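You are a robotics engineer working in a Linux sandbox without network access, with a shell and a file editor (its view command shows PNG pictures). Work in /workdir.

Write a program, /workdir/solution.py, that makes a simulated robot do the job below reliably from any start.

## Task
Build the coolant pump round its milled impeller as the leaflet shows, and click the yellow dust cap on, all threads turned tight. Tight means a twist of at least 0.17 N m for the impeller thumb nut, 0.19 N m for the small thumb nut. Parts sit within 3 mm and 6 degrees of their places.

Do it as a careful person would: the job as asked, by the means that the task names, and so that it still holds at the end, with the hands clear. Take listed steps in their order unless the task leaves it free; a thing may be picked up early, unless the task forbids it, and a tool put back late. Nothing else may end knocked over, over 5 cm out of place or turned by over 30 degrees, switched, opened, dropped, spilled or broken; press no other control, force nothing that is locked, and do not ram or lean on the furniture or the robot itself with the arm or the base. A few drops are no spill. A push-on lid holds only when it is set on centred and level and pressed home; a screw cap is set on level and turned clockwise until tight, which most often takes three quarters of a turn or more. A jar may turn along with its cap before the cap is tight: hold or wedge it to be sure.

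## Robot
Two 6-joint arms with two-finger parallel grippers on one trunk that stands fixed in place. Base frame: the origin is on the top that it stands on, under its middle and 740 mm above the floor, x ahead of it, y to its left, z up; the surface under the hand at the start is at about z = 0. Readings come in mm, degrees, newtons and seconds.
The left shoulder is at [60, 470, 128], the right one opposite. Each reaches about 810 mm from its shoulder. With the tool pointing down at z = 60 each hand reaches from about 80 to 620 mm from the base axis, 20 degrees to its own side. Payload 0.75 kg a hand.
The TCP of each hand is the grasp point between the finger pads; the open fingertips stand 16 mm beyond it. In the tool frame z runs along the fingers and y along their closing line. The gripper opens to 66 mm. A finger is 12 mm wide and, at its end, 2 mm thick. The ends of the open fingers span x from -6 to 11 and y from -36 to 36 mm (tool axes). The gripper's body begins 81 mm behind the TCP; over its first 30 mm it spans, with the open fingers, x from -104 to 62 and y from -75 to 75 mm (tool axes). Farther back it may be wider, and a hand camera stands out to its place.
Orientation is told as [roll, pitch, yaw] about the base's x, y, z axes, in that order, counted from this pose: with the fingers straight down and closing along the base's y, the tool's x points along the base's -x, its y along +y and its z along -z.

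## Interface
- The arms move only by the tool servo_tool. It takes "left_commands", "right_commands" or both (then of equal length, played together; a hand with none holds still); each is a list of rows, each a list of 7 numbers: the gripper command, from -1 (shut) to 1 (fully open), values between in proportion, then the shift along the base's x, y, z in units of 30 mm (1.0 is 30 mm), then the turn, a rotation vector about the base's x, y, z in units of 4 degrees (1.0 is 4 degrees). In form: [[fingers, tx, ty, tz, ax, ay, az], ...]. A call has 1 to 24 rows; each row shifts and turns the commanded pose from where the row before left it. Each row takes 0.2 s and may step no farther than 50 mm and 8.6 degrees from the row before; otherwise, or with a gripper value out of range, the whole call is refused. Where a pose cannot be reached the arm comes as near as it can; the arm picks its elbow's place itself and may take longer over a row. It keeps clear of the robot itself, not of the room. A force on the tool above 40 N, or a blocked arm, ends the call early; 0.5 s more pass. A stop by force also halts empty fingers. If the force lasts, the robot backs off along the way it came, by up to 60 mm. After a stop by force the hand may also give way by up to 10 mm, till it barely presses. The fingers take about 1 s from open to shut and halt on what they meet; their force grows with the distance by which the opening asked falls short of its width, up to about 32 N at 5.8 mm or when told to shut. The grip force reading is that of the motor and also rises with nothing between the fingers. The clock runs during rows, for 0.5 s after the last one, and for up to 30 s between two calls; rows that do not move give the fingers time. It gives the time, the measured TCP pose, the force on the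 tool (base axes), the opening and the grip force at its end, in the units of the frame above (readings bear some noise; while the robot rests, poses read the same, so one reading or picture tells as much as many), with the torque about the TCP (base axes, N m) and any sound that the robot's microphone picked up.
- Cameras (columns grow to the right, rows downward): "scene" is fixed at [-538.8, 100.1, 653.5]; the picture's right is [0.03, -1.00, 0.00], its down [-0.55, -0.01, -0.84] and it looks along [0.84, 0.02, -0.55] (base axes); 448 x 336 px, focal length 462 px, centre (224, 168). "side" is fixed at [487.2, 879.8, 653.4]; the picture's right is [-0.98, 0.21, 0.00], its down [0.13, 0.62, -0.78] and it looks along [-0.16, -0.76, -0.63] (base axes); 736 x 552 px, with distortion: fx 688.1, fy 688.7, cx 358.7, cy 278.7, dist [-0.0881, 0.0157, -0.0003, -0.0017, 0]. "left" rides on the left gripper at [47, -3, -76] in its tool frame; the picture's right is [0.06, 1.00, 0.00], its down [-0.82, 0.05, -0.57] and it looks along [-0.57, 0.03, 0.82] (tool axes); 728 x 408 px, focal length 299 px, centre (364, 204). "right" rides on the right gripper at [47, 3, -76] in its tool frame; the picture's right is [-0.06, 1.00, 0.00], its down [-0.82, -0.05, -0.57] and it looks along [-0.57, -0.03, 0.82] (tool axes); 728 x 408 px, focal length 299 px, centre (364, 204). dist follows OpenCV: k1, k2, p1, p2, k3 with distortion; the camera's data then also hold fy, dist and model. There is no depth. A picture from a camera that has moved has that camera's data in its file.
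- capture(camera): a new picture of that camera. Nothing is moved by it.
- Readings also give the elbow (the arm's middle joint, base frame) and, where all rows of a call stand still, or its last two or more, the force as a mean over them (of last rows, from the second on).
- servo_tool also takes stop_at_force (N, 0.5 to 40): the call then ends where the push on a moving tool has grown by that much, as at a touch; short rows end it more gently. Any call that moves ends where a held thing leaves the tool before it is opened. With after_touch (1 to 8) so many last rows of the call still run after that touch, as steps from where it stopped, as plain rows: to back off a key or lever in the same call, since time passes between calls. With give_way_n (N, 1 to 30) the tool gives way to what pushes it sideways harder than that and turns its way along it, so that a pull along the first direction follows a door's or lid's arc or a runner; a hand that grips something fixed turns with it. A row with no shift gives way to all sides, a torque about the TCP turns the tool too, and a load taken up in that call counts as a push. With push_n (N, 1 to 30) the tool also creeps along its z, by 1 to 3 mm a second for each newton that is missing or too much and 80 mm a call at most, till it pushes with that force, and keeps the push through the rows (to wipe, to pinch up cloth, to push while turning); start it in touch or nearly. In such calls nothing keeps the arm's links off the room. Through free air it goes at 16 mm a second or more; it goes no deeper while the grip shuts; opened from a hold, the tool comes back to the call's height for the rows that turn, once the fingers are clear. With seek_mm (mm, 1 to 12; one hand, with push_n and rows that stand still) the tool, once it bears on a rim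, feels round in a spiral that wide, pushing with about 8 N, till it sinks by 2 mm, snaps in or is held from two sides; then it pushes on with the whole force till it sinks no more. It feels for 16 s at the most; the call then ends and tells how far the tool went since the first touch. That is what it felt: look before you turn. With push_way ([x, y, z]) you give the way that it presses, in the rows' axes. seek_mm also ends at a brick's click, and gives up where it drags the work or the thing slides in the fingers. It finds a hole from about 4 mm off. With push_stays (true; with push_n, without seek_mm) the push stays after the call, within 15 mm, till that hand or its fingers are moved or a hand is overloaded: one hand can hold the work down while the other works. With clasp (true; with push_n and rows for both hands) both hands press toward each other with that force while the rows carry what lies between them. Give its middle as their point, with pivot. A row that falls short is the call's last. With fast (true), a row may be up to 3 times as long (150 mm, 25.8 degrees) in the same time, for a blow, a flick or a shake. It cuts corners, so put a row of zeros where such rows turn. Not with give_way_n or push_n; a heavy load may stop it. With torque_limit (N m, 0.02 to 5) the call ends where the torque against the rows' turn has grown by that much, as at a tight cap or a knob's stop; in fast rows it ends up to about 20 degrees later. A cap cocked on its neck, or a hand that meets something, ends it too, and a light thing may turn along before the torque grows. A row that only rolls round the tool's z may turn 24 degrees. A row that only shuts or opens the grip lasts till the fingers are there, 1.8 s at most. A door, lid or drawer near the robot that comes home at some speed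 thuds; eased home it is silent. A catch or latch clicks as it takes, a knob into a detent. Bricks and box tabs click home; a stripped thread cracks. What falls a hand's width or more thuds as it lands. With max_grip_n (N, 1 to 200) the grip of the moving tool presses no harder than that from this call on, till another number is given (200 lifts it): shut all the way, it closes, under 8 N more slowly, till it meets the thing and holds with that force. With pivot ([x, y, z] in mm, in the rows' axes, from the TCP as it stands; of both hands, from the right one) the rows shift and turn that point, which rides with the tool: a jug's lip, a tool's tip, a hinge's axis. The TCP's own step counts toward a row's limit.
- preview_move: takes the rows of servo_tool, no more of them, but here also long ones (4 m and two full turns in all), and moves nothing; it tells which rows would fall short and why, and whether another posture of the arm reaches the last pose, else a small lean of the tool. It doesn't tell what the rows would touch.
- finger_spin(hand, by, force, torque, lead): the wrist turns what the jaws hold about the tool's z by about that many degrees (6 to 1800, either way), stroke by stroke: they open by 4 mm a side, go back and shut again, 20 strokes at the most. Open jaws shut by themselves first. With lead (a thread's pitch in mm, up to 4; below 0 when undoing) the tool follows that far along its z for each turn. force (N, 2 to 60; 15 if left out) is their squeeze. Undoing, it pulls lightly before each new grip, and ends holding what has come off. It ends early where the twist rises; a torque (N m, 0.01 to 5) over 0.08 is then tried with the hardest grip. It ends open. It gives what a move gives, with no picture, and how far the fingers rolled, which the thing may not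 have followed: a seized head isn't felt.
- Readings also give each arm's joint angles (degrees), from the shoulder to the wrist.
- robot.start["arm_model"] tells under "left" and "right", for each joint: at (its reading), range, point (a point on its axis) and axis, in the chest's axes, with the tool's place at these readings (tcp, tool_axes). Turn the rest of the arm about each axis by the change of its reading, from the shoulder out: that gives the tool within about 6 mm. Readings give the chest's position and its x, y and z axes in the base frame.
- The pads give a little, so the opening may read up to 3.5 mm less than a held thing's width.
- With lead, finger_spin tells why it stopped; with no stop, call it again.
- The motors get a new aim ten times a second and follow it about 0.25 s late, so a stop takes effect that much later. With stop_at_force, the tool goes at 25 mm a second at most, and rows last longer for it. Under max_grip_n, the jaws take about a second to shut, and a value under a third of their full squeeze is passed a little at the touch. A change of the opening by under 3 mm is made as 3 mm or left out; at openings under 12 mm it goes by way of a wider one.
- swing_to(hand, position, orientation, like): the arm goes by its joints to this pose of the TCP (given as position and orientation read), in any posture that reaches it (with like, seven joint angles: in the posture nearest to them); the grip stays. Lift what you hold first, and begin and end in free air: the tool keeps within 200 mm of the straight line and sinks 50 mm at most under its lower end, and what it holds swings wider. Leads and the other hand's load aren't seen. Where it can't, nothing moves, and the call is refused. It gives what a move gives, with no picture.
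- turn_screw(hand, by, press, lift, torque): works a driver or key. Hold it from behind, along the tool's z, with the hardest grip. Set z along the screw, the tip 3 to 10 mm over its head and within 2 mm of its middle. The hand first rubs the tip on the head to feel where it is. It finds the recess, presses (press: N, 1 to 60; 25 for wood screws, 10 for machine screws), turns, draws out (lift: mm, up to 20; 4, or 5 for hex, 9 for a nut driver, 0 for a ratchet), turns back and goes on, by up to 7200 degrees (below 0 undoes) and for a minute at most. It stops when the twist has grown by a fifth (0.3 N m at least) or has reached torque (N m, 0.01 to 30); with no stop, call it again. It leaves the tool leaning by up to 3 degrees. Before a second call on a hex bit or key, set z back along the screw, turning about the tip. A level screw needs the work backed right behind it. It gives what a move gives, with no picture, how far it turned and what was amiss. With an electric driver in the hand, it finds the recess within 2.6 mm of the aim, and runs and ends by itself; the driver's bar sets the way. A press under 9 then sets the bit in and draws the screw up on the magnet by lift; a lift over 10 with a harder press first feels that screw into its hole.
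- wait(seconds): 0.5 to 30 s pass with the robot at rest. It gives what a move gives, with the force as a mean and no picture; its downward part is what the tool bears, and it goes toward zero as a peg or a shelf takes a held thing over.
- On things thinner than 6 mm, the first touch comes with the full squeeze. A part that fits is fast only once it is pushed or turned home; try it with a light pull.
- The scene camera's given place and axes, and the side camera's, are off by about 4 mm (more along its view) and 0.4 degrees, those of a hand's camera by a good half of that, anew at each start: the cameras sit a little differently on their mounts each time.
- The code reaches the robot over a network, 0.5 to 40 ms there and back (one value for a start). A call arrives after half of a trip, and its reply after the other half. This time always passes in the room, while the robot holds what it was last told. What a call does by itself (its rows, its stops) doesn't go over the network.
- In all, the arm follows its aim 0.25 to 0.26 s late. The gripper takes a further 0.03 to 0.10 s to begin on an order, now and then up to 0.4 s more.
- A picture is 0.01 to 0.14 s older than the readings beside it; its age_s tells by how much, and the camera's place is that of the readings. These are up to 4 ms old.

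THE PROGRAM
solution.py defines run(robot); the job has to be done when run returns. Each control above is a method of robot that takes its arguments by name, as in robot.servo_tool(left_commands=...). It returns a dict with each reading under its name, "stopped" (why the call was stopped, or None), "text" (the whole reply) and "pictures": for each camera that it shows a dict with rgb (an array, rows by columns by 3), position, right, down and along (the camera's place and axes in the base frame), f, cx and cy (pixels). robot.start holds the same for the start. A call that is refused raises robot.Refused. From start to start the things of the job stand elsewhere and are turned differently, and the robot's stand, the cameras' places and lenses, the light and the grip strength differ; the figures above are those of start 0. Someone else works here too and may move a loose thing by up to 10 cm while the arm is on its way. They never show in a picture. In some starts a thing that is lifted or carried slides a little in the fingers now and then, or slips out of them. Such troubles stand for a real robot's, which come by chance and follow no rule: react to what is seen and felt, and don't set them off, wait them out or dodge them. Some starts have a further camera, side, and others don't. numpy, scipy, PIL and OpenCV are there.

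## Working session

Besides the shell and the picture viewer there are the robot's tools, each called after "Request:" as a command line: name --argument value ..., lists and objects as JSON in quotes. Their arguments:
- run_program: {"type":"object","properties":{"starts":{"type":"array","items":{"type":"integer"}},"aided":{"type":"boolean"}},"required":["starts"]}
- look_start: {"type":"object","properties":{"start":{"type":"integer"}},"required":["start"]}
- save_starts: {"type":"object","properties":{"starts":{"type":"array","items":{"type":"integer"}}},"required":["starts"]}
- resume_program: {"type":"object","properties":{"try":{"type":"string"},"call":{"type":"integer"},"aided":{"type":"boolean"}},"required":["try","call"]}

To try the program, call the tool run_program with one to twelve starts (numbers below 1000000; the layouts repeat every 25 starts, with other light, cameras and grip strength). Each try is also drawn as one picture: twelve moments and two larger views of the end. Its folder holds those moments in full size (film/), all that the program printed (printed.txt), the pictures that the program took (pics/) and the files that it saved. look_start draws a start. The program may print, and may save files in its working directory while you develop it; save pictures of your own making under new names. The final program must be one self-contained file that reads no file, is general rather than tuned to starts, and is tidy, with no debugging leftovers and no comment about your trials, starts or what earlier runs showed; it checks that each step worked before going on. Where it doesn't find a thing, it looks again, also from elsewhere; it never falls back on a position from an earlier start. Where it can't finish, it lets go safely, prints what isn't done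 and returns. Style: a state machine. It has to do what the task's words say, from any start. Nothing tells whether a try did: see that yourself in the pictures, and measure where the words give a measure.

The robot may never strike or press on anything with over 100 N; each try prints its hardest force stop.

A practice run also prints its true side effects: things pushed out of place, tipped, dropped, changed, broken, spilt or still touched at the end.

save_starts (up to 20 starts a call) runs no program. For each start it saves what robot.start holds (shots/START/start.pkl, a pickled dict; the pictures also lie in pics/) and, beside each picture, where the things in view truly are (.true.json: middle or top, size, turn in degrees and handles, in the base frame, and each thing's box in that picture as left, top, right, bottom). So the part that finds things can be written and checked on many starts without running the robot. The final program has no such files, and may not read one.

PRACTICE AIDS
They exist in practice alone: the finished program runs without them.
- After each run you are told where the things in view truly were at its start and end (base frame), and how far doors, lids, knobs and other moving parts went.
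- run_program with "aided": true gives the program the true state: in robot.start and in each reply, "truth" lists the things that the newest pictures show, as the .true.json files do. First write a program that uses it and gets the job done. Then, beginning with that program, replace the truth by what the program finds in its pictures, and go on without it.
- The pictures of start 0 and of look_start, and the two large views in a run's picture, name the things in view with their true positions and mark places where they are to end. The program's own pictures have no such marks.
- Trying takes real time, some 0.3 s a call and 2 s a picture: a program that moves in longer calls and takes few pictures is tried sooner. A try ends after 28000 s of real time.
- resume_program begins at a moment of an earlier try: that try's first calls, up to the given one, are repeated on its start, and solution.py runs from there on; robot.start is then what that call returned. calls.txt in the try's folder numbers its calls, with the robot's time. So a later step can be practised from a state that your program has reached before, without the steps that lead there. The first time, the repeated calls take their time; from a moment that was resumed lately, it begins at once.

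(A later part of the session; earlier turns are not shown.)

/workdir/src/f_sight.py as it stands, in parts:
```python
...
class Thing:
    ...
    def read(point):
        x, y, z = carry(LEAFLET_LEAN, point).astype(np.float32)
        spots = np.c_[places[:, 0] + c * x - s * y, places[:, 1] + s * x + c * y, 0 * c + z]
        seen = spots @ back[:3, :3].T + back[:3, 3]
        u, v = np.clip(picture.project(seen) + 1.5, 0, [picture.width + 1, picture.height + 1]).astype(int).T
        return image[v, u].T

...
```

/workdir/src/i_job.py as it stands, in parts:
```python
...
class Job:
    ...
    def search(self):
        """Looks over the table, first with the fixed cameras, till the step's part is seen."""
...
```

View /workdir/tmp/inner_041.png

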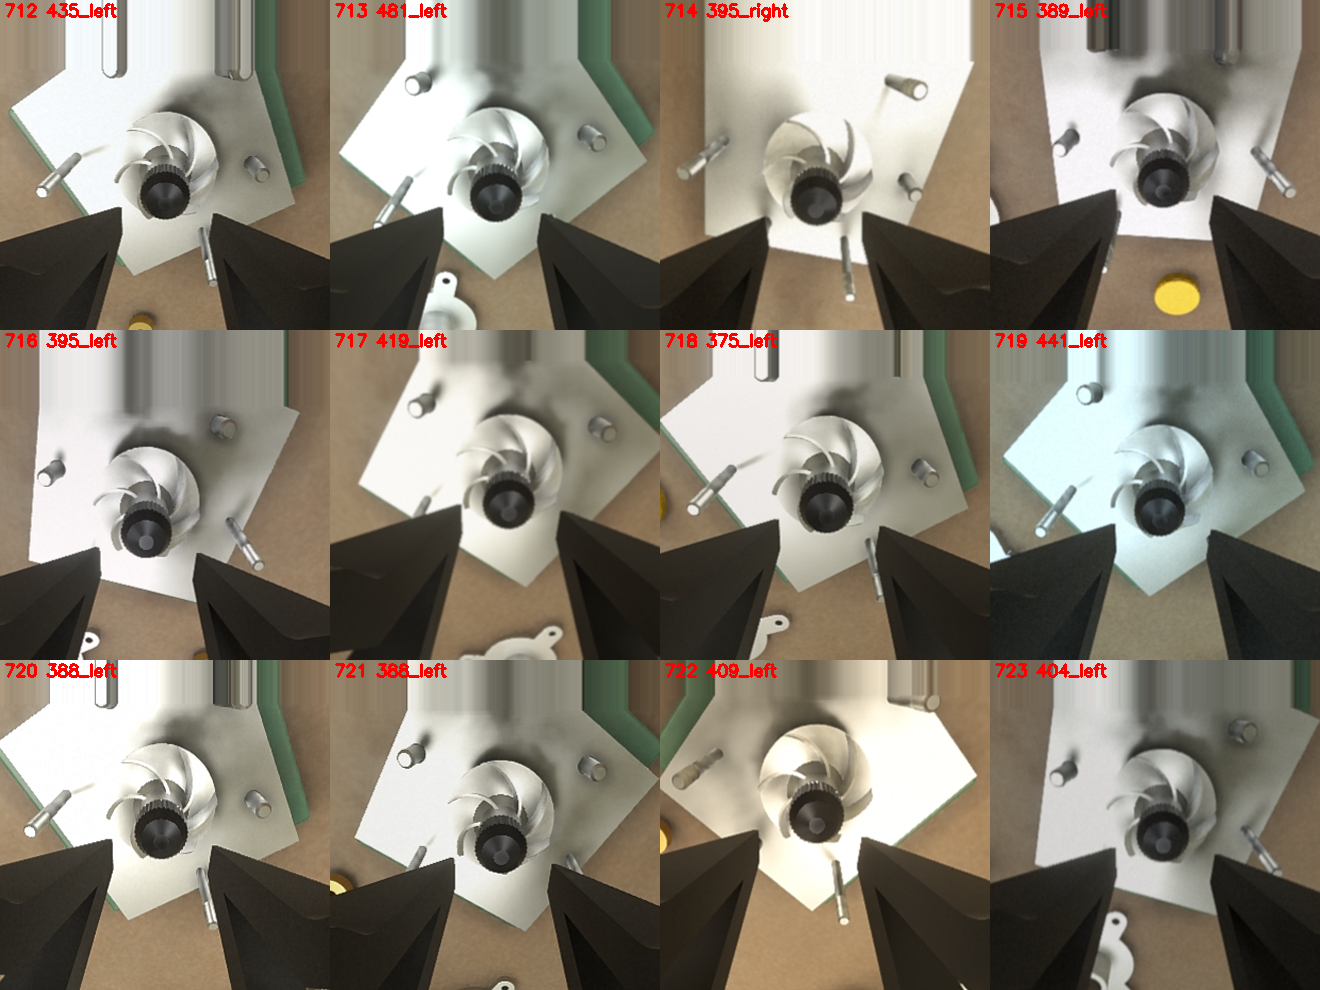

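View /workdir/tmp/ends_041.png

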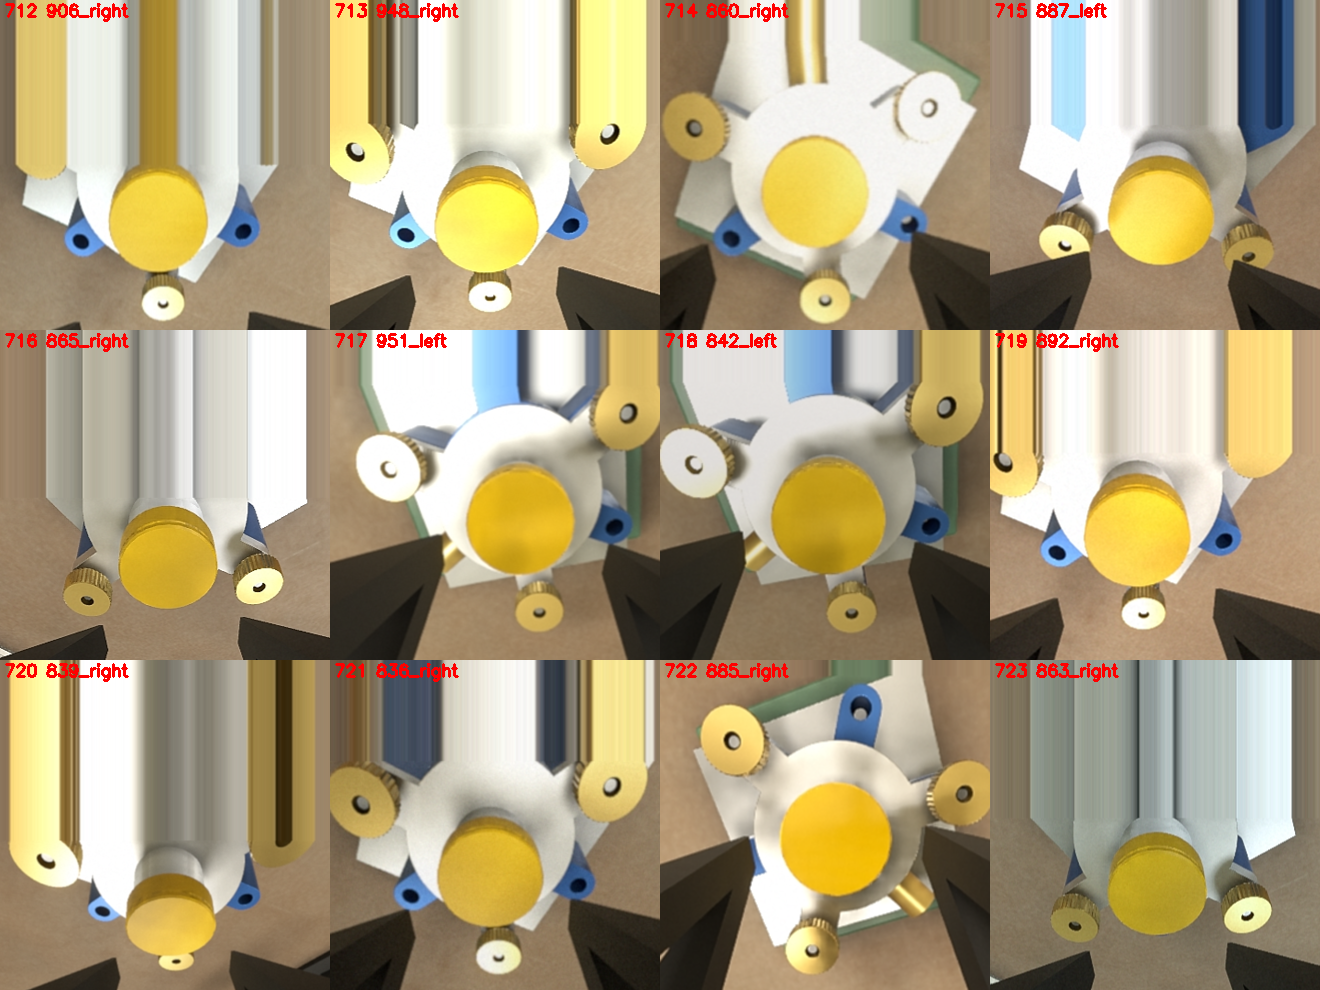

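```bash
cd /workdir && grep -l "^NOSIDE=True" runs/*/solution.py | cut -d/ -f2 | tr '\n' ' '; echo; cat src/f_sight.py src/g_room.py
```

```text
033_start401 033_start402 033_start404 033_start406 033_start407 033_start409 033_start410 033_start411 033_start412 033_start413 033_start416 033_start417 035_start409 036_start409 037_start409 
# --------------------------------------------------------------------- sight

LEAFLET, LEAFLET_LEAN = leaflet_shape(), pose(axes=rot([-30, 0, 0]))


class Thing:
    """A part at a pose, with how like it it looked and at how many pixels a mm."""

    def __init__(self, kind, T, likeness=1.0, scale=1.0, in_holder=False):
        self.kind, self.T, self.likeness, self.scale, self.in_holder = kind, T, likeness, scale, in_holder

    @property
    def worth(self):
        return self.likeness * min(self.scale, 1.5) ** 0.5

    def overlaps(self, other):
        small, large = sorted((self.kind.radius, other.kind.radius))
        return norm(self.T[:2, 3] - other.T[:2, 3]) < 0.6 * large + 0.4 * small + 5 / min(self.scale, other.scale)


def hidden(points, eye, screens, margin=3):
    result = np.zeros(len(points), bool)
    for shape, T in screens:
        result |= shape.hides(carry(inverse(T), points), carry(inverse(T), eye), margin)
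    return result


def find_leaflet(pictures):
    """Where the leaflet's board stands: there, its outline has paper inside and none outside."""
    x, y, turn = np.meshgrid(np.arange(250, 800, 12), np.arange(-450, 450, 12), np.arange(-170, -9, 4), indexing="ij")
    places = np.c_[x.ravel(), y.ravel(), turn.ravel()].astype(np.float32)
    for fine in (False, True):
        score = sum(leaflet_score(picture, places, 8 if fine else 16) for picture in pictures)
        best = places[score.argmax()]
        near = itertools.product(range(-15, 16, 3), range(-15, 16, 3), range(-4, 5))
        places = best + np.array(list(near), np.float32)
    return pose([*best[:2], 0], rot_z(best[2]))


def leaflet_score(picture, places, margin):
    light = np.clip(picture.tone[..., 0] / np.percentile(picture.tone[..., 0], 95), 0, 1)
    paper = (picture.colours == WHITE) * light ** 2
    known = ((picture.colours != BLACK) & (picture.free > 0)).astype(np.float32)
    image = cv2.copyMakeBorder(np.dstack([paper * known, known]).astype(np.float32), 1, 1, 1, 1, cv2.BORDER_CONSTANT)
    points = LEAFLET.points[::1 if margin < 10 else 2]
    inward = np.cross(LEAFLET.tangents, [0, -1, 0])[::1 if margin < 10 else 2] * margin
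    back, score = inverse(picture.camera).astype(np.float32), np.zeros(len(places), np.float32)
    c, s = np.cos(np.radians(places[:, 2])), np.sin(np.radians(places[:, 2]))

    def read(point):
        x, y, z = carry(LEAFLET_LEAN, point).astype(np.float32)
        spots = np.c_[places[:, 0] + c * x - s * y, places[:, 1] + s * x + c * y, 0 * c + z]
        seen = spots @ back[:3, :3].T + back[:3, 3]
        u, v = np.clip(picture.project(seen) + 1.5, 0, [picture.width + 1, picture.height + 1]).astype(int).T
        return image[v, u].T

    for point, step in zip(points, inward):
        (inside, inside_known), (outside, outside_known) = read(point + step), read(point - step)
        score += (inside - outside) * inside_known * outside_known + 0.3 * (inside - 0.5 * inside_known)
    return score / len(points)


def patches(picture):
    """Middles, sizes and colours of the patches that stand out from the table."""
    for colours in ([WHITE, BLACK, YELLOW, GREEN, BLUE], [WHITE, GREEN], [WHITE], [BLACK], [YELLOW], [BLUE]):
        mask = np.isin(picture.colours, colours).astype(np.uint8) & picture.free
        for cleaning in (cv2.MORPH_CLOSE, cv2.MORPH_OPEN):
            mask = cv2.morphologyEx(mask, cleaning, np.ones((3, 3)))
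        count, labels, stats, middles = cv2.connectedComponentsWithStats(mask)
        for i in range(1, count):
            left, top, width, height, area = stats[i]
            if area >= 25:
                window = np.s_[top:top + height, left:left + width]
                yield middles[i], area, np.bincount(picture.colours[window][labels[window] == i], minlength=6) / area


def silhouette(picture, kind, T):
    """The colours within a part's outline and just round it, and the share of the part that is in view."""
    eye = carry(inverse(T), picture.camera[:3, 3])
    shadow = -eye[:2] * kind.height / max(eye[2] - kind.height, 20)
    side = np.linspace(-1, 1, 28) * (1.35 * kind.radius + 0.6 * norm(shadow) + 3)
    ground = np.array([(x + shadow[0] / 2, y + shadow[1] / 2, -0.01) for x in side for y in side])
    inside = kind.shape.hides(ground, eye, margin=0)
    fringe = ~kind.shape.hides(ground, eye, margin=2) & kind.shape.hides(ground, eye, margin=4 + kind.radius / 6)
    pixels = picture.project(carry(inverse(picture.camera) @ T, ground))
    within = picture.colours_at(pixels[inside])
    return within, picture.colours_at(pixels[fringe]), len(within) / max(inside.sum(), 1)


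def likeness(picture, kind, fit):
    """How much a fitted part looks the part, from 0 to 1."""
    within, around, shown = silhouette(picture, kind, picture.camera @ fit.T)
    if shown < 0.55 or len(around) < 4:
        return 0.0
    if kind.mirrors:
        return fit.share * (around == TABLE).mean()
    coloured = np.isin(within, kind.colours).mean() ** 0.5 * (1 - np.isin(around, kind.colours).mean())
    favour = np.interp(tilt_of(kind.lie), (0, 120, 180), (1, 1.1, 1.3))     # upside down, the upright outline fits too
    return fit.share * coloured * shown ** 0.3 * favour


def sight(picture, kind, place, reach, turns=None):
    """The best fit of a kind of part that stands on the table within reach mm of a pose."""
    T = inverse(picture.camera) @ place
    scale = picture.scale_at(place[:3, 3])
    fit = picture.search(kind.shape, T, (20, 20, *picture.doubt, 10 if kind.period else 0.1), 2 + reach * scale,
                         turns or range(0, kind.period or 1, 6), tries=6 if kind.period == 360 else 3)
    return Thing(kind, level(picture.camera @ fit.T), likeness(picture, kind, fit), scale)


def sightings(picture, kinds, screens, expected=()):
    """The parts of these kinds that a picture shows, the likeliest first."""
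    eye, tried = picture.camera[:3, 3], []
    found = [sight(picture, thing.kind, shifted(thing.T, -UP * thing.T[2, 3]), 12) for thing in expected]
    for middle, area, shares in patches(picture):
        for kind in kinds:
            place = picture.on_plane(middle, kind.height / (1 if kind is PIN else 2))   # a pin shows only by its top
            scale = picture.scale_at(place)
            size = area / scale ** 2 / kind.radius ** 2
            if GREEN in kind.colours:
                fits = shares[GREEN] > 0.01 and shares[WHITE] > 0.2 and 0.1 < size < 4
            else:
                least, most = 0.15 if kind.mirrors else 0.4, 7.5 - min(kind.radius, 45) / 9
                fits = shares[kind.colours].sum() > 0.4 and least < size < most
            steep = eye[2] > 0.55 * norm(place[:2] - eye[:2])
            if (fits and steep and scale * kind.radius > 3.5 and norm(place[:2]) < 800
                    and not any(other is kind and norm(place - spot) < 0.3 * kind.radius for other, spot in tried)
                    and not hidden([place], eye, screens)[0]):
                tried.append((kind, place))
                reach = kind.radius * (1 if GREEN in kind.colours or kind.mirrors else 0.5)
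                found.append(sight(picture, kind, pose(place * [1, 1, 0]), reach))
    chosen = []
    for thing in sorted(found, key=lambda thing: -thing.likeness - thing.kind.radius / 300):
        bulky = [(other.kind.shape, other.T) for other in chosen if other.kind.radius > 2 * thing.kind.radius]
        if (thing.likeness > 0.33 and not any(thing.overlaps(other) for other in chosen)
                and not hidden([thing.T[:3, 3] + UP * thing.kind.height / 2], eye, bulky)[0]):
            chosen.append(thing)
    return chosen


def fit_in_hand(picture, load, held, mount, screens):
    """The fit of a load that was last at pose held of the tool. Unless the picture speaks against it, it still is."""
    shape, back = load.kind.shape, inverse(mount)
    usual = np.array([1.0, 0.6, 3.5, 1.5, 4, 4 if load.kind.period else 0.5])

    def merit(fit):
        slip = step_between(pose(TIP), mount @ fit.T @ inverse(held) @ pose(TIP))
        return fit.worth - 0.02 * ((slip / usual)[:5] ** 2).sum()

    best = picture.fit(shape, back @ held, (0.5, 0.4, 0.5, 0.6, 1, 0.6), (2, 1.5, 1.5), screens, held[:3, :3])
    mark = max(merit(best) + 0.05, 0.25)
    for slip in np.random.default_rng(0).normal(size=(300, 6)) * usual:
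        if best.share > 0.9 * load.likeness:
            break
        start = nudge(pose(TIP), slip) @ pose(-TIP) @ held
        fit = picture.fit(shape, back @ start, (2, 1, 2, 2, 5, 3), (7, 4, 2.5, 1.5, 1.5), screens, start[:3, :3])
        if merit(fit) > mark:
            best, mark = fit, merit(fit)
    return best


def pins_in(picture, holder, likely):
    """The pins that stand in a holder. Where the picture cannot tell, they are taken to be there if that is likely."""
    back, pins = inverse(picture.camera), []
    for x in POCKETS:
        T = holder.T @ pose([x, 0, POCKET_FLOOR])
        fit = picture.fit(PIN.shape, back @ T, (0.6, 0.6, 0.2, 2, 2, 0.1), (2.5, 1.5, 1.5),
                          [(HOLDER.shape, back @ holder.T)])
        note(f"  pin share {fit.share:.2f} n {fit.count:.0f} scale {holder.scale:.2f}", level=2)  #dbg
        if fit.count < 10 or holder.scale < 1.1:
            pins += [Thing(PIN, T, 0.3, holder.scale, True)] * likely
        elif fit.share > 0.45:
            pins.append(Thing(PIN, picture.camera @ fit.T, fit.share, holder.scale, True))
    return pins


def stray_pin(picture, holder):
    """A list with the pin, if any, that has dropped on its holder: standing, lying, or leaning in a pocket's mouth."""
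    picture, T, (lying, leaning) = copy.copy(picture), inverse(picture.camera) @ holder.T, PIN.fallen
    picture.free, picture._edge_maps, fits = picture.free.copy(), None, []
    mouths = [[polar(4.8, angle, 20) + (x, 0, 0) for angle in range(0, 360, 20)] for x in POCKETS]
    for outline in (rectangle(45, 18, 0), rectangle(45, 18, 20), *mouths):
        cv2.polylines(picture.free, [np.round(picture.project(carry(T, outline))).astype(np.int32)], True, 0, 3)
    for x, y in itertools.product(range(-40, 41, 8), range(-12, 13, 8)):
        fits.append((PIN, picture.search(PIN.shape, T @ pose([x, y, 20]), (5, 5, 0.3, 0.3, 0.3, 0.1),
                                         6 * holder.scale)))
    for x in POCKETS:
        fits.append((lying, picture.search(lying.shape, T @ pose([x, 0, 20]), (20, 20, 0.3, 0.3, 0.3, 10),
                                           22 * holder.scale, range(0, 180, 8))))
        fits += [(leaning, picture.fit(leaning.shape, T @ pose(polar(8.5, turn, 14.5) + (x, 0, 0), rot_z(turn)),
                                       (0.5, 0.5, 1, 3, 3, 8), screens=[(HOLDER.shape, T)]))
                 for turn in range(0, 360, 15)]
    kind, fit = max(fits, key=lambda choice: choice[1].worth)
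    note(f"  stray pin {tilt_of(kind.lie):.0f} share {fit.share:.2f} n {fit.count:.0f}", step_between(T, fit.T), level=1)  #dbg
    return [Thing(kind, picture.camera @ fit.T, fit.share, holder.scale, True)] * int(fit.worth > 0.3)


# ---------------------------------------------------------------------- room

def solid(cylinders=(), boxes=()):
    shape = Shape()
    shape.cylinders, shape.boxes = list(cylinders), list(boxes)
    return shape


class Room:
    """What stands where, and ways for the arms that keep clear of it."""

    CELL = 15
    CELLS = np.array([[(x, y, 0.0) for y in range(-690, 751, 15)] for x in range(-330, 751, 15)])

    def __init__(self, arms):
        self.things, self.pins_left = [], len(POCKETS)
        self.lost = {}                                          # where kinds of part were dropped; they may lie any way
        self.mirages = []                                       # what seemed to be there from afar, but was not
        self.pedestal = Thing(Kind("pedestal", pedestal_shape(), [GREEN, WHITE, BLUE], 100, PLATE, 360), None)
        self.bare = np.zeros(self.CELLS.shape[:2], bool)        # where the table's top has been seen
        self.searched = np.zeros_like(self.bare)                # what has been seen well since a search began
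        mast, feet = pose([0, 0, 70], rot([0, -18.4, 0])), [pose(arm.linkage.shoulder * [1, 1, 0]) for arm in arms]
        self.fixtures = [(solid([(0, 0, 45, 0, 0, 40), (0, 0, 32, 0, 40, 95)]), pose()),
                         (solid([(0, 0, 22, 0, 0, 600)]), mast)]
        self.fixtures += [(solid([(0, 0, 105, 0, 0, 20), (0, 0, 80, 0, 20, 150), (-135, 0, 50, 0, 0, 50)]), T)
                          for T in feet]
        self.berth = [(solid([(0, 0, 32, 0, 0, 600)]), mast)]   # about what the robot keeps free round itself
        self.berth += [(solid([(0, 0, 116, 0, 0, 92)], [(-100, 0, 0, 95, 66, 0, 97)]), T) for T in feet]
        self.dice = np.random.default_rng(0)

    def add_leaflet(self, T):
        """Enters the leaflet's board, its foot, and the wall behind it."""
        self.fixtures += [(solid(boxes=[(0, 0, 0, 218, 8, 0, 312)]), T @ LEAFLET_LEAN),
                          (solid(boxes=[(0, 100, 0, 215, 100, 0, 3), (0, 830, 0, 1200, 600, 0, 1200)]), T)]

    def screens(self):
        return self.fixtures + [(self.pedestal.kind.shape, self.pedestal.T)] * (self.pedestal.T is not None)

    def hiding(self, picture):
        """What may hide a part that is being handled, in a camera's frame."""
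        holders = [thing for thing in self.things if thing.kind is HOLDER]
        return [(thing.kind.shape, inverse(picture.camera) @ thing.T) for thing in [self.pedestal, *holders]]

    def forget(self, thing):
        self.things = [other for other in self.things if other is not thing]

    def dismiss(self, thing):
        """Forgets a thing that a close look has not borne out, and keeps it from being seen from afar again."""
        self.forget(thing)
        self.mirages += [thing] * int(thing.scale < 1)

    def lose(self, kind, place):
        self.lost[kind] = place
        self.pins_left += kind is PIN

    def in_view(self, picture, points, least_scale):
        """Which points a picture shows, steeply and large enough."""
        eye, scale = picture.camera[:3, 3], picture.scale_at(points)
        seen = carry(inverse(picture.camera), points)
        shown = (seen[:, 2] > 60) & (scale > least_scale) & (eye[2] > 0.6 * norm(points[:, :2] - eye[:2], axis=1))
        shown[shown] = picture.shows(picture.project(seen[shown]), 8)
        shown[shown] = ~hidden(points[shown], eye, self.screens(), 10)
        return shown

    def observe(self, picture):
        """Takes in and returns the loose parts that a picture shows, and forgets those that it shows to be gone."""
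        cells = self.CELLS.reshape(-1, 3)
        shown = self.in_view(picture, cells, 0.3)
        colours = picture.colours_at(picture.project(carry(inverse(picture.camera), cells[shown])))
        self.bare.reshape(-1)[np.flatnonzero(shown)[colours == TABLE]] = True
        self.searched.reshape(-1)[shown & (picture.scale_at(cells) > 0.7)] = True
        expected = [thing for thing in self.things if not thing.in_holder
                    and self.in_view(picture, thing.T[None, :3, 3], min(0.8 * thing.scale, 1.0))[0]]
        for thing in expected:
            within = silhouette(picture, thing.kind, thing.T)[0]
            if not thing.kind.mirrors and len(within) and (within == TABLE).mean() > 0.9:
                self.forget(thing)
        kinds = [*LOOSE, *(way for kind in self.lost for way in ([PIN, PIN.fallen[0]] if kind is PIN else kind.fallen))]
        seen = [new for new in sightings(picture, kinds, self.screens(), expected)
                if not any(new.kind is old.kind and new.overlaps(old) and new.scale < 1.3 * old.scale
                           for old in self.mirages)]
        for new in list(seen):
            rivals = [thing for thing in self.things if not thing.in_holder and thing.overlaps(new)]
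            better = new.scale > 1.2 and new.likeness > 0.5 or all(new.worth > 0.8 * thing.worth for thing in rivals)
            if better:
                self.things = [thing for thing in self.things if thing not in rivals] + [new]
            pins_known = any(thing.in_holder for thing in self.things)
            if new.kind is HOLDER and new.likeness > 0.45 and (better or not pins_known):
                pins = pins_in(picture, new, self.pins_left > 0)
                if PIN in self.lost and new.scale > 1.1 and all(pin.likeness < 0.45 for pin in pins):
                    pins = stray_pin(picture, new) or pins
                self.things = [thing for thing in self.things if not thing.in_holder] + pins
                self.pins_left *= bool(pins)
                seen += pins
        note_sightings(picture, seen)  #dbg
        return [thing for thing in seen if thing in self.things]

    def gap(self, middles, radii, but=()):
        """For each set of balls, how near it comes to anything."""
        least = np.full(len(middles), 100.0)
        low, high = middles.min((0, 1)) - 200, middles.max((0, 1)) + 200
        near = [(thing.kind.shape, thing.T) for thing in self.things
                if thing not in but and (thing.T[:3, 3] > low).all() and (thing.T[:3, 3] < high).all()]
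        for shape, T in self.screens() + near:
            least = np.minimum(least, (shape.gap(carry(inverse(T), middles)) - radii).min(1))
        for shape, T in self.berth:
            gap = (shape.gap(carry(inverse(T), middles)) - radii).min(1)
            least = np.minimum(least, np.maximum(gap, gap / 5))
        return least

    def clearance(self, arm, angles, width, but=(), load=True):
        middles, radii = arm.balls(angles, width, load)
        return np.minimum(self.gap(middles, radii, but), (middles[..., 2] - radii)[:, radii > 15].min(1) + 5)

    def routes(self, arm, goal):
        """Ways to the angles goal, the short, high and clear ones first. At a tight end, they begin with a sidestep."""
        def raised(angles, height, radius):
            T = arm.linkage.forward(angles)
            T[2, 3] = max(T[2, 3], height)
            wrist = T[:3, 3] - arm.linkage.hand * T[:3, 2] - arm.linkage.shoulder
            now = norm(wrist[:2])
            wanted = min(max(now, 190), radius, np.sqrt(max(575 ** 2 - wrist[2] ** 2, 1e4)))
            return arm.linkage.solve(shifted(T, np.r_[wrist[:2] * (wanted / now - 1), 0]))

        def sidestep(angles, gap):
            if gap > 45 and self.dice.random() < 0.7:
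                return angles
            T, (x, y, z, turn) = arm.linkage.forward(angles), self.dice.uniform([-70, -70, 0, -60], [70, 70, 60, 60])
            aside = arm.linkage.solve(pose(T[:3, 3] + (x, y, z), rot_z(turn) @ T[:3, :3]))
            return aside if arm.allows(aside) and abs(aside[5] - angles[5]) < 120 else angles

        def gaps(path):
            middles, radii = arm.balls(path, arm.width if arm.load else max(arm.width, arm.opening))
            return np.minimum(self.gap(middles, radii), (middles[..., 2] - radii).min(1) - 40)

        def way(first, last, height, radius):
            between = [raised(first, height, 600), raised(first, height, radius),
                       raised(last, height, radius), raised(last, height, 600)]
            path = arm.sweep([first, *between * bool(height or radius < 600), last, goal])
            steps, free = np.arange(len(path)), gaps(path)
            wanted = np.minimum(45, np.minimum(ends[0] + 8 * steps, ends[1] + 8 * steps[::-1]))
            return len(path) + 4 * max((wanted - free).max(), 0), free.min(), path

        ends, shapes = gaps([arm.angles, goal]), list(itertools.product((0, 140, 200, 260, 330), (600, 400, 300, 200)))
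        ways = sorted((way(arm.angles, goal, *shape) for shape in shapes), key=lambda w: w[0])
        note(f"  route gap {ways[0][1]:.0f} ends", ends, level=0 if ways[0][1] < min(*ends, 25) - 3 else 3)  #dbg
        yield from (path for _, least, path in ways[:3] if least > min(*ends, 25) - 3)
        ways += [way(sidestep(arm.angles, ends[0]), sidestep(goal, ends[1]), *shape) for shape in shapes * 12]
        note("  detours", [(round(w[0]), round(w[1])) for w in sorted(ways, key=lambda w: w[0])[:4]])  #dbg
        yield from (path for _, _, path in sorted(ways, key=lambda w: w[0])[:10])
```

```bash
cd /workdir && cat src/h_plan.py; sed -n 170,250p src/c_parts.py; cat dev/x_dbg.py
```

```text
# ------------------------------------------------------------------ planning

class Step:
    """A part and its seat on the pedestal.

    entry is how far above the seat it first meets what guides it, and rest where it comes to lie by a push
    of that many newtons. A nut is turned down from there.
    """

    def __init__(self, kind, place, entry, turns=range(0, 360, 15), push=7, rest=0, pitch=0):
        self.kind, self.entry, self.push, self.rest, self.pitch = kind, entry, push, rest, pitch
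        self.seats = [pose(place, rot_z(turn)) for turn in turns]


STEPS = [Step(SEAL, (0, 0, 40), SHAFT_TOP - 40, push=13),
         Step(SPACER, (0, 0, 49), SHAFT_TOP - 49),
         *(Step(PIN, polar(HOLE_CIRCLE, angle, 26), 14) for angle in HOLES),
         Step(IMPELLER, (0, 0, 58), SHAFT_TOP - 58, range(30, 390, 60)),
         Step(IMPELLER_NUT, (0, 0, 89), SHAFT_TOP - 89, push=6, rest=7, pitch=1.25),
         Step(CASING, (0, 0, 40), STUD_TOP - 40, [0]),
         Step(COVER, (0, 0, 80), STUD_TOP - 80, [0, 120, 240]),
         *(Step(NUT, polar(STUD_CIRCLE, angle, 88), STUD_TOP - 88, push=6, rest=6, pitch=1) for angle in STUDS),
         Step(CAP, (0, 0, 108), 10, push=18)]

NEVER = 1e3     # the cost of what cannot be done


def tip_for(kind):
    """The point of the tool that is set on a part's axis or wall; nuts turn about the tool's own axis."""
    return TIP * [0, 1, 1] if kind in (NUT, IMPELLER_NUT) else TIP


def opening_for(kind):
    return min(kind.width + 21, Arm.OPEN)


def let_go_at(kind):
    """How wide the fingers open on the pedestal; inside the casing there is little room."""
    return kind.width + (5 if kind is CASING else 8)


def lift_off(T):
    """From a grasp, the tool goes straight up till the part is free, and then back along its axis."""
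    return shifted(T, 24 * UP), shifted(T, 24 * UP) @ pose(-30 * UP)


def grasps(kind):
    """Tool poses in the part's frame, and how far each leans from the part's axis."""
    if kind is not kind.upright:
        return fallen_grasps(kind)
    if kind is CASING:
        spots = [(polar(34, angle), angle + turn) for angle in range(0, 360, 60) for turn in (90, -90)]
    else:
        spots = [(np.zeros(3), turn) for turn in range(0, 360, 60 if kind is IMPELLER else 15)]
    leans, corner = ((0, -8, 8, -16), 0) if kind is CASING else ((0, -8, 8, -16, 16, -24, 24, -30), 1 / 13)
    poses = [pose(spot + UP * (kind.grip_z + abs(lean) * corner), rot_z(turn) @ DOWN @ rot([0, lean, 0]))
             @ pose(-tip_for(kind)) for lean in leans for spot, turn in spots]
    return np.array(poses), np.repeat(np.abs(leans), len(spots))


def fallen_grasps(kind):
    """Like grasps, for a fallen part: across its round wall, at best leaning toward its top with the camera up."""
    poses, leans, middle = [], [], carry(kind.lie, UP * kind.grip_z)
    for lean, flip in [*itertools.product((-20, 0, 10, 20), (0, 180)), (30, 0), (40, 0)]:
        T = pose(middle, DOWN @ rot([0, lean, 0]) @ rot_z(flip)) @ pose(4 * UP - TIP)
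        T = shifted(T, UP * max(0.7 - carry(T, TIP + [(-5, 0, 0), (5, 0, 0)])[:, 2].min(), 0))
        for turn in range(0, 360, kind.period or 15):
            poses.append(pose(axes=rot_z(turn)) @ T)
            leans.append(abs(tilt_of(kind.lie) - lean) + flip / 6)
    return np.array(poses), np.array(leans)


def ways_down(kind, held):
    """Poses in which a load may be put on the table, with their costs: upright, about to stand up, or on its side."""
    hinge = held[1, :3] * [1, 1, 0] / norm(held[1, :2])
    tilts = [(tilt, abs(tilt)) for tilt in range(-kind.totter, kind.totter + 1, 10)]
    tilts += [(tilt + 180, cost) for tilt, cost in tilts] if kind.reversible else []
    for tilt, cost in tilts + [(90, 100), (-90, 100)] * bool(kind.fallen):
        axes = rot(hinge * tilt)
        if -70 < np.degrees(np.arctan2(*(held[:3, :3] @ axes[2])[::2] * (1, -1))) < 50:
            yield pose(-UP * (kind.rim @ axes[2]).min(), axes), cost


def distinct(poses):
    """The numbers of the poses that differ, and for each pose which of them it is."""
    rounded = np.round(poses.reshape(-1, 16) + 1e-4, 2)
    _, first, back = np.unique(rounded, axis=0, return_index=True, return_inverse=True)
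    return first, back.ravel()


class Planner:
    """Chooses arms, grasps and places by their cost: for little room, a stretched elbow and a twisted wrist."""

    def __init__(self, arms, room):
        self.arms, self.room, self.banned = arms, room, []

    def costs(self, arm, poses, lifts, width, elbow, but=(), twist=0):
        """The cost of each tool pose, reached from the given offsets, with an elbow bent that far at least."""
        first, back = distinct(poses)
        ways = np.repeat(poses[first][:, None], lifts.shape[-2], 1)
        ways[..., :3, 3] += lifts[first] if lifts.ndim == 3 else lifts
        angles = arm.angles_for(ways)
        bend = angles[..., 2].min(1)
        possible = arm.allows(angles).all(1) & (bend > elbow)
        cost = np.full(len(ways), NEVER)
        if possible.any():
            room = self.room.clearance(arm, angles[possible].reshape(-1, 6), width, but, load=False)
            room = room.reshape(-1, ways.shape[1]).min(1)
            at = angles[possible, 0]
            cost[possible] = (np.interp(room, (-3, -2.9, 0, 4, 15), (NEVER, 20, 8, 3, 0))
                              + np.maximum(60 - bend[possible], 0) ** 2 / 25 + np.abs(at[:, 3]) / 10
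                              + np.abs(at[:, 5] - twist) / 50 + np.maximum(np.abs(at[:, 5]) - 140, 0) / 3)
        for other, T in self.banned:
            if other is arm:
                cost[norm((ways[:, 0] - T)[:, :3] * [40, 40, 40, 1], axis=(1, 2)) < 12] = NEVER
        return cost[back]

    def edges_in_view(self, arm, kind, grips, poses):
        """How much of the pedestal the camera sees past a part, for each grip of it and each pose of the tool."""
        picture, pedestal = arm.mounted(copy.copy(arm.view), kind.width), self.room.pedestal
        return np.array([picture.visible_edges(pedestal.kind.shape, inverse(T @ arm.mount) @ pedestal.T,
                                               [(kind.shape, inverse(grip @ arm.mount))])[4].sum()
                         for grip, T in zip(grips, poses)])

    def seat_costs(self, arm, step, grips, elbow=44):
        """For each pose of the tool in the part's frame, the cost of setting the part on each of its seats."""
        poses = (self.room.pedestal.T @ np.array(step.seats) @ grips[:, None]).reshape(-1, 4, 4)
        lifts = np.outer((0, 12, step.entry + 30), UP)
        cost = self.costs(arm, poses, lifts, let_go_at(step.kind), elbow, twist=-60 * (step.pitch > 0))
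        able = np.flatnonzero(cost < NEVER)
        if len(able):
            first, back = distinct(poses[able])
            edges = self.edges_in_view(arm, step.kind, grips[able[first] // len(step.seats)],
                                       pose(UP * (step.entry + 5)) @ poses[able[first]])
            cost[able] += np.interp(edges, (10, 20, 35), (25, 6, 0))[back]
        return cost.reshape(len(grips), -1)

    def overview(self, arm, T):
        """A pose near T from which an arm sees much of the pedestal past its load."""
        sight_line = (T @ arm.mount)[:3, 2] * [1, 1, 0]
        sight_line /= norm(sight_line)
        poses = [shifted(T, UP * up - sight_line * back) for back in (0, 30, 60, 90) for up in (0, 30)]
        poses = [T] + [arm.pose_at(angles) for angles in self.in_the_clear(arm, poses[1:], 10)]
        edges = self.edges_in_view(arm, arm.load.kind, [inverse(arm.held)] * len(poses), poses)
        note("  overview", edges, level=1)  #dbg
        return poses[np.minimum(edges, 40).argmax()]

    def plan(self, thing, step, present=None):
        """The arm and the grasp for a thing, and whether they bring it to its seat or only to a better place."""
        kind, best = thing.kind, (NEVER, None)
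        grips, leans = grasps(kind)
        but = [other for other in self.room.things if other is thing or thing.in_holder and other.kind is HOLDER]
        for arm in self.arms:
            poses = thing.T @ grips
            lifts = -poses[:, None, :3, 2] * np.array([0, 15, kind.deep + 40])[:, None]
            fetch = self.costs(arm, poses, lifts, opening_for(kind), 38, but) + (leans / 8) ** 2
            if arm is present:
                fetch += np.minimum(norm(poses[:, :3, :3] - arm.pose[:3, :3], axis=(1, 2)) * 8, 2.5) - 4
            direct = fetch + self.seat_costs(arm, step, inverse(kind.lie) @ grips).min(1)
            direct[leans > (0 if step.pitch else 30)] += NEVER
            for cost, straight in ((direct, True), (fetch + (60 if kind is PIN else 30), False)):
                if cost.min() < best[0] and cost.min() < NEVER / 2:
                    best = cost.min(), (arm, grips[cost.argmin()], straight)
        return best[1]

    def resting_place(self, arm, step):
        """A free pose on the table for an arm's load, from where an upright hand can take it to its seat."""
        room, kind = self.room, step.kind
        grips, leans = grasps(kind)
        builder = min(self.arms, key=lambda other: self.seat_costs(other, step, grips[leans == 0]).min())
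        free = cv2.distanceTransform(room.bare.astype(np.uint8), cv2.DIST_L2, 5) * room.CELL - kind.radius
        cells, free = room.CELLS[free > 10], free[free > 10]
        free = np.minimum(free + 15, room.gap(cells[:, None] + UP * 15, np.array([kind.radius])))
        cost = np.interp(free, (15, 30, 55), (NEVER, 8, 0)) + norm(cells[:, :2] - room.pedestal.T[:2, 3], axis=1) / 100
        for other in (arm, builder):
            distance = norm(cells[:, :2] - other.linkage.shoulder[:2], axis=1)
            cost += np.interp(distance, (150, 230, 500, 580, 640), (50, 0, 0, 12, 50))
        best, lifts = (NEVER, None), np.outer((0, 20, 60), UP)
        for i, (way, tilt_cost) in itertools.product(np.argsort(cost)[:12], ways_down(kind, arm.held)):
            places = np.array([pose(cells[i], rot_z(turn)) @ way for turn in range(0, 360, 15)])
            total = cost[i] + tilt_cost + self.costs(arm, places @ inverse(arm.held), lifts, arm.width + 17, 38)
            total += self.costs(builder, pose(cells[i]) @ grips[leans == 0], lifts, opening_for(kind), 42).min()
            best = min(best, (total.min(), places[total.argmin()]), key=lambda choice: choice[0])
        return best[1]

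    def in_the_clear(self, arm, poses, least=40):
        """The angles of those poses that an arm can take with room to spare."""
        angles = arm.angles_for(np.array(poses))
        angles = angles[arm.allows(angles) & (angles[:, 2] > 38)]
        return angles[self.room.clearance(arm, angles, arm.OPEN) > least] if len(angles) else angles

    def hover(self, arm, thing, T):
        """Angles from which the camera sees all of a thing that is to be gripped at pose T."""
        kind = thing.kind
        wide, back = (45 if kind.upright is PIN else kind.radius), kind.deep + 45
        poses = [T @ pose([side * wide, 0, -back - far * wide])
                 for side, far in ((0.5, 0.8), (0, 0.8), (0.5, 0), (0, 0))]
        return [*self.in_the_clear(arm, poses, 15), arm.angles_for(poses[-1])][0]

    def round_shoulder(self, arm, radius, angle, height, twist=0):
        """An upright tool pose; the angle counts from straight ahead toward the other arm."""
        angle *= -np.sign(arm.linkage.shoulder[1])
        return pose(arm.linkage.shoulder * [1, 1, 0] + polar(radius, angle, height), rot_z(angle + twist) @ DOWN)

    def parking(self, arm):
        poses = [self.round_shoulder(arm, radius, angle, 250) for radius in (210, 170) for angle in (45, 65, 85, 105)]
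        return [*self.in_the_clear(arm, poses), arm.angles_for(poses[-1])][0]

    def pedestal_views(self, arm):
        """Angles from which an arm's camera sees the pedestal, from different sides."""
        middle = self.room.pedestal.T[:3, 3]
        way = bearing(middle - arm.linkage.shoulder)
        middle = middle - polar(max(norm((middle - arm.linkage.shoulder)[:2]) - 510, 0), way)
        views = (0, 185), (70, 185), (-70, 185), (-35, 230), (35, 230), (0, 260)
        return self.in_the_clear(arm, [pose(middle - polar(60, way + turn) + UP * height, rot_z(way + turn) @ DOWN)
                                       for turn, height in views], 25)

    def lookout(self, hints):
        """The arm and the angles from which most is seen of what has not been searched, above all near the hints."""
        cells = self.room.CELLS[::2, ::2][~self.room.searched[::2, ::2]]
        cells = cells[self.room.gap(cells[:, None] + UP, np.zeros(1)) > 5]
        interest = sum(weight * np.exp(-(norm(cells[:, :2] - place[:2], axis=1) / spread) ** 2)
                       for place, spread, weight in hints)
        best = (0.5, None, None)
        for arm in self.arms:
            picture = copy.copy(arm.view)
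            poses = [self.round_shoulder(arm, radius, angle, 230, twist) for radius in (220, 340, 460)
                     for angle in range(-25, 140, 20) for twist in range(-150, 151, 60)]
            for angles in self.in_the_clear(arm, poses):
                picture.camera = arm.pose_at(angles) @ arm.mount
                effort = 1 + np.abs(angles - arm.angles).max() / 400
                gain = interest[self.room.in_view(picture, cells, 0.75)].sum() / effort
                best = max(best, (gain, arm, angles), key=lambda choice: choice[0])
        return best[1:]


        shape.circle(AXIS, collar, 0, 16 + int(collar))
    if height:
        shape.circle(AXIS, collar, height, 16, 0.5)
        shape.wall(AXIS, collar, 0, height, 1, bore=bore)
    return shape


def leaflet_shape():
    """The leaflet's board; it stands on its lower edge and faces -y."""
    shape = Shape()
    shape.outline([(210, 0, 0), (-210, 0, 0), (-210, 0, 306), (210, 0, 306)], 16)
    return shape


TABLE, WHITE, BLACK, YELLOW, GREEN, BLUE = range(6)


class Kind:
    """A kind of part: its looks, its size and where the fingertips take it."""

    def __init__(self, name, shape, colours, radius, height, period=0, width=0, grip_z=0, squeeze=200, weight=0.2,
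                 mirrors=False):
        self.name, self.shape, self.colours, self.radius, self.height = name, shape, colours, radius, height
        self.period = period        # the turn after which it looks the same; 0 for a round part
        self.width, self.grip_z, self.squeeze, self.weight = width, grip_z, squeeze, weight
        self.deep = height - grip_z                             # how far the fingertips go past its top
        self.upright, self.lie, self.fallen = self, pose(), []  # a fallen kind is its upright kind at pose lie
        self.rim, self.totter, self.reversible = np.zeros((1, 3)), 0, False
        self.mirrors = mirrors                                  # whether it may take on the table's colour

    def may_fall(self, tilts, grip_z, totter, underside=None, mirrors=False, width=None):
        """Adds the kinds of thing that a round part is when it rests tilted that far; then it may mirror the table.

        Let go at a tilt of up to totter, it comes to stand again. A part with no underside stands on either end.
        """
        shape = self.shape.joined(underside or Shape())
        self.rim, self.totter, self.reversible = np.vstack([self.rim, shape.points]), totter, not underside
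        for tilt in tilts:
            other, axes = copy.copy(self), rot([0, tilt, 0])
            low, high = (self.rim @ axes.T).min(0), (self.rim @ axes.T).max(0)
            other.lie = pose([-(low[0] + high[0]) / 2, 0, -low[2]], axes)
            other.shape = Tipped(shape, other.lie)
            other.radius, other.height = max(high[:2] - low[:2]) / 2, high[2] - low[2]
            other.period = 0 if tilt == 180 else 180 if tilt == 90 and self.reversible else 360
            other.grip_z, other.deep, other.mirrors, other.width = grip_z, 16, mirrors, width or self.width
            self.fallen.append(other)

    @property
    def least_share(self):
        """How much of its edges a close picture has to bear out."""
        return 0.25 if self.mirrors else 0.41

    def balls(self):
        size = min(self.radius, self.height / 2)
        return np.array([(*polar(self.radius - size, angle, z), size) for angle in range(0, 360, 60)
                         for z in {size, self.height - size}])


SEAL = Kind("shaft seal", ring_shape(13.9, 6.3, 0, 9, 0.55), [BLACK], 14, 9, width=28, grip_z=2.5, squeeze=12)
SPACER = Kind("bronze spacer", ring_shape(10.35, 6.2, 0, 9, 0.65), [YELLOW, WHITE], 10.5, 9, width=21, grip_z=2.5)
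PIN = Kind("dowel pin", pin_shape(), [WHITE], 4, 40, width=8, grip_z=26, mirrors=True)
IMPELLER = Kind("impeller", impeller_shape(), [WHITE], 28, 31, 60, width=19.5, grip_z=23, weight=0.5)
IMPELLER_NUT = Kind("impeller thumb nut", impeller_nut_shape(), [BLACK], 11, 21, width=22, grip_z=3.5)
CASING = Kind("casing", casing_shape(), [BLUE], 64, 40, 360, width=8, grip_z=29, weight=3.5)
COVER = Kind("inlet cover", cover_shape(), [WHITE], 62.5, 38, 120, width=35, grip_z=22, weight=2.5)
NUT = Kind("small thumb nut", ring_shape(12.2, 3.2, 5.0, 16, 0.4, 11.9), [YELLOW, WHITE], 12.5, 16,
           width=25, grip_z=7.5)
CAP = Kind("dust cap", cap_shape(), [YELLOW], 20.5, 13, width=41, grip_z=4, squeeze=12)
HOLDER = Kind("dowel holder", holder_shape(), [WHITE], 48, 20, 180)
LOOSE = (SEAL, SPACER, IMPELLER, IMPELLER_NUT, CASING, COVER, NUT, CAP, HOLDER)
SEAL.may_fall([90], 4.5, 30)
SPACER.may_fall([90], 4.5, 30)
PIN.may_fall([90, 33], 26, 0, mirrors=True)
IMPELLER.may_fall([124], 2, 50, underside_shape(5.6, 28), mirrors=True, width=56)
IMPELLER_NUT.may_fall([90, 120], 5.8, 30, underside_shape(4.2))
NUT.may_fall([46, 90, 180], 10.5, 10, underside_shape(3.3, 7.65, 4.5))
CAP.may_fall([90, 180], 6, 30, underside_shape(17.75))




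# ---- development harness
import pickle,time,sys
np.set_printoptions(suppress=True,precision=1,linewidth=220)
KINDS={'shaft seal':SEAL,'bronze spacer':SPACER,'milled impeller':IMPELLER,'dowel pin':PIN,'pump casing':CASING,'inlet cover':COVER,'impeller thumb nut':IMPELLER_NUT,'dust cap':CAP,'small thumb nut':NUT,'dowel holder':HOLDER}
class Spy:
    def __init__(s,robot): s.r=robot; s.start=robot.start; s.Refused=robot.Refused; s.truth=robot.start.get('truth'); s.n=0; s.last=robot.start; s.cams=[]
    def __getattr__(s,name):
        f=getattr(s.r,name)
        def g(**k):
            try: r=f(**k)
            except s.Refused as e: s.n+=1; note('REFUSED',name,str(e)[:300]); raise
            s.n+=1; s.last=r
            if r.get('truth'): s.truth=r['truth']
            if sounds(r): note('SOUND',sounds(r))
            return r
        return g
def sounds(r): return [l[:120] for l in r.get('text','').split('\n') if 'sound' in l.lower() or 'heard' in l.lower()]
JOINTS=[]; SPY=None; LOG=None; CAMS=[]; _print=print
def note(*a,level=0):
    s=f'[{SPY.n}] '+' '.join(f'{x:.2f}' if isinstance(x,float) else str(x) for x in a)
    LOG.write(f'{level} {s}\n'); LOG.flush()
    if level<0: _print(s)
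def print(*a): note(*a,level=-1)
def note_sightings(pic,seen):
    note('  sees',', '.join(f'{t.kind.name.split()[0]}-{t.kind.name.split()[-1]}{round(tilt_of(t.kind.lie)) or str()} {t.T[0,3]:.0f},{t.T[1,3]:.0f}{(chr(44)+str(round(t.T[2,3])))*(t.kind.upright is PIN)} {t.likeness:.2f}/{t.scale:.1f}' for t in seen),level=1)
def note_truth(job):
    tr=SPY.truth
    if not tr: return
    p=[t for t in tr if t['name']=='pump pedestal']
    if not p: return
    P=pose([*p[0]['centre'][:2],0],rot_z(p[0]['yaw'])); c=carry(P@job.seat,[0,0,8])
    ts=[t for t in tr if KINDS.get(t['name']) is job.step.kind]
    if ts:
        t=min(ts,key=lambda t:norm(t['centre']-c)); note('   truth',t['name'],carry(inverse(P),t['centre']),t['foot_top_z'],'tilt',t['tilt'],'ped',p[0]['centre'][:2],p[0]['yaw'])
class _P(pickle.Pickler):
    def persistent_id(s,o):
        if isinstance(o,Spy): return ('robot',)
        if isinstance(o,Kind) and o.name!='pedestal': return ('kind',o.name)+(() if o.upright is o else (o.upright.fallen.index(o),))
        if isinstance(o,Step): return ('step',STEPS.index(o))
        if isinstance(o,type) and globals().get(o.__name__) is o and o.__module__==__name__: return ('class',o.__name__)
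class _U(pickle.Unpickler):
    def persistent_load(s,p):
        if p[0]=='robot': return SPY
        if p[0]=='step': return STEPS[p[1]]
        if p[0]=='kind': k=[k for k in globals().values() if isinstance(k,Kind) and k.name==p[1]][0]; return k.fallen[p[2]] if p[2:] else k
        return globals()[p[1]]
def note_state(job,state):
    name=state.__name__
    note('==',name,job.step.kind.name if job.steps else '',f"t={SPY.last.get('time',0):.0f}",level=0)
    if name in ('next_step','recover','align','screw','press','find_pedestal','check','insert','pick','set_down'):
        for v in [a.view for a in job.arms]: v._edge_maps=v._colours=None; v.rgb=v.tone=None
        for a in job.arms: a.reply={k:v for k,v in a.reply.items() if k!='pictures'}
        with open(f'ck_{SPY.n}.pkl','wb') as f: _P(f).dump((SPY.n,SPY.truth,job,name))
    if name==STOP_AT[0] and len(STEPS)-len(job.steps)>=STOP_AT[1]: raise SystemExit
_look=Arm.look
def _logged(arm):
    p=_look(arm); CAMS.append(dict(n=SPY.n,hand=arm.hand,camera=p.camera,mount=arm.mount,width=arm.width,ped=arm.calibration.pedestal(),held=arm.held if arm.load else None,load=arm.load and arm.load.kind.name,truth=SPY.truth,doubt=p.doubt)); return p
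Arm.look=_logged
def run(robot):
    global SPY,LOG
    SPY=Spy(robot); LOG=open('log.txt','w'); t0=time.process_time()
    if globals().get('NOSIDE'): SPY.start=dict(robot.start,pictures={k:v for k,v in robot.start['pictures'].items() if k!='side'})
    try:
        if FROM: SPY.n,SPY.truth,job,name=_U(open(FROM,'rb')).load(); job.__dict__={**dict(turned=0.,fast=False),**job.__dict__}; [a.__dict__.setdefault('snapped',False) for a in job.arms]; job.room.__dict__={**Room(job.arms).__dict__,**job.room.__dict__}; (experiment(job) if 'experiment' in globals() else job.run(getattr(job,name)))
        else: experiment(Job(SPY)) if 'experiment' in globals() else Job(SPY).run()
    except SystemExit: pass
    except Exception:
        import traceback; note(traceback.format_exc()[-900:],level=-1)
    finally: pickle.dump(CAMS,open('cams.pkl','wb')); pickle.dump(JOINTS,open('joints.pkl','wb')); _print('calls',SPY.n,'cpu',round(time.process_time()-t0))
```

```bash
cd /workdir && cat > tmp/pins.py <<'EOF'
import sys,glob,json,re,numpy as np,cv2
run=sys.argv[1]; peds=json.loads(sys.argv[2])
rows=[]
for s,(x,y,turn) in peds.items():
    d=f'runs/{run}_start{s}'; row=[]
    js=[j for j in sorted(glob.glob(d+'/pics/*.json'),key=lambda p:int(p.split('/')[-1].split('_')[0])) if re.search('_(left|right)',j)]
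    best=None
    for j in js:
        c=json.load(open(j)); pos=np.array(c['position']); R=np.array([c['right'],c['down'],c['along']])
        if np.hypot(pos[0]-x,pos[1]-y)>130: continue
        im=cv2.imread(j[:-5]+'.png'); b,g,r=[im[...,i].astype(int) for i in range(3)]
        if ((b>r+35)&(b>g+15)).mean()>0.04: break
        ok=True
        for a in (150,270):
            P=np.array([x+52*np.cos(np.radians(a+turn)),y+52*np.sin(np.radians(a+turn)),45]); v=R@(P-pos); u=v[:2]/v[2]*c['f']+[c['cx'],c['cy']]
            ok&=v[2]>40 and 20<u[0]<708 and 15<u[1]<260
        if ok: row.append((j,im))
    out=[]
    for j,im in (row[-1],row[-8]):
        im=im[:300,120:620].copy(); cv2.putText(im,s+' '+j.split('/')[-1][:-5],(4,16),0,0.55,(0,0,255),2); out.append(im)
    rows.append(np.hstack(out))
cv2.imwrite(f'tmp/pins_{run}.png',np.vstack(rows))
EOF
python3 tmp/pins.py 041 '{"714":[205,-21,-135],"715":[310,80,-90],"719":[276,50,-135],"723":[310,80,-90]}'
```

```text
Traceback (most recent call last):
  File "/workdir/tmp/pins.py", line 19, in <module>
    for j,im in (row[-1],row[-8]):
                 ~~~^^^^
IndexError: list index out of range
```

```bash
cd /workdir && python3 - <<'EOF'
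import re
s=open('tmp/pins.py').read()
s=s.replace("for s,(x,y,turn) in","for s,(x,y,turn,last) in").replace("        if ((b>r+35)&(b>g+15)).mean()>0.04: break\n","        if int(j.split('/')[-1].split('_')[0])>last: break\n").replace("(row[-1],row[-8])","(row[-1],row[max(len(row)-4,0)])")
open('tmp/pins.py','w').write(s)
EOF
python3 tmp/pins.py 041 '{"714":[205,-21,-135,395],"715":[310,80,-90,389],"719":[276,50,-135,441],"723":[310,80,-90,404]}'
```

```text
(no output)
```

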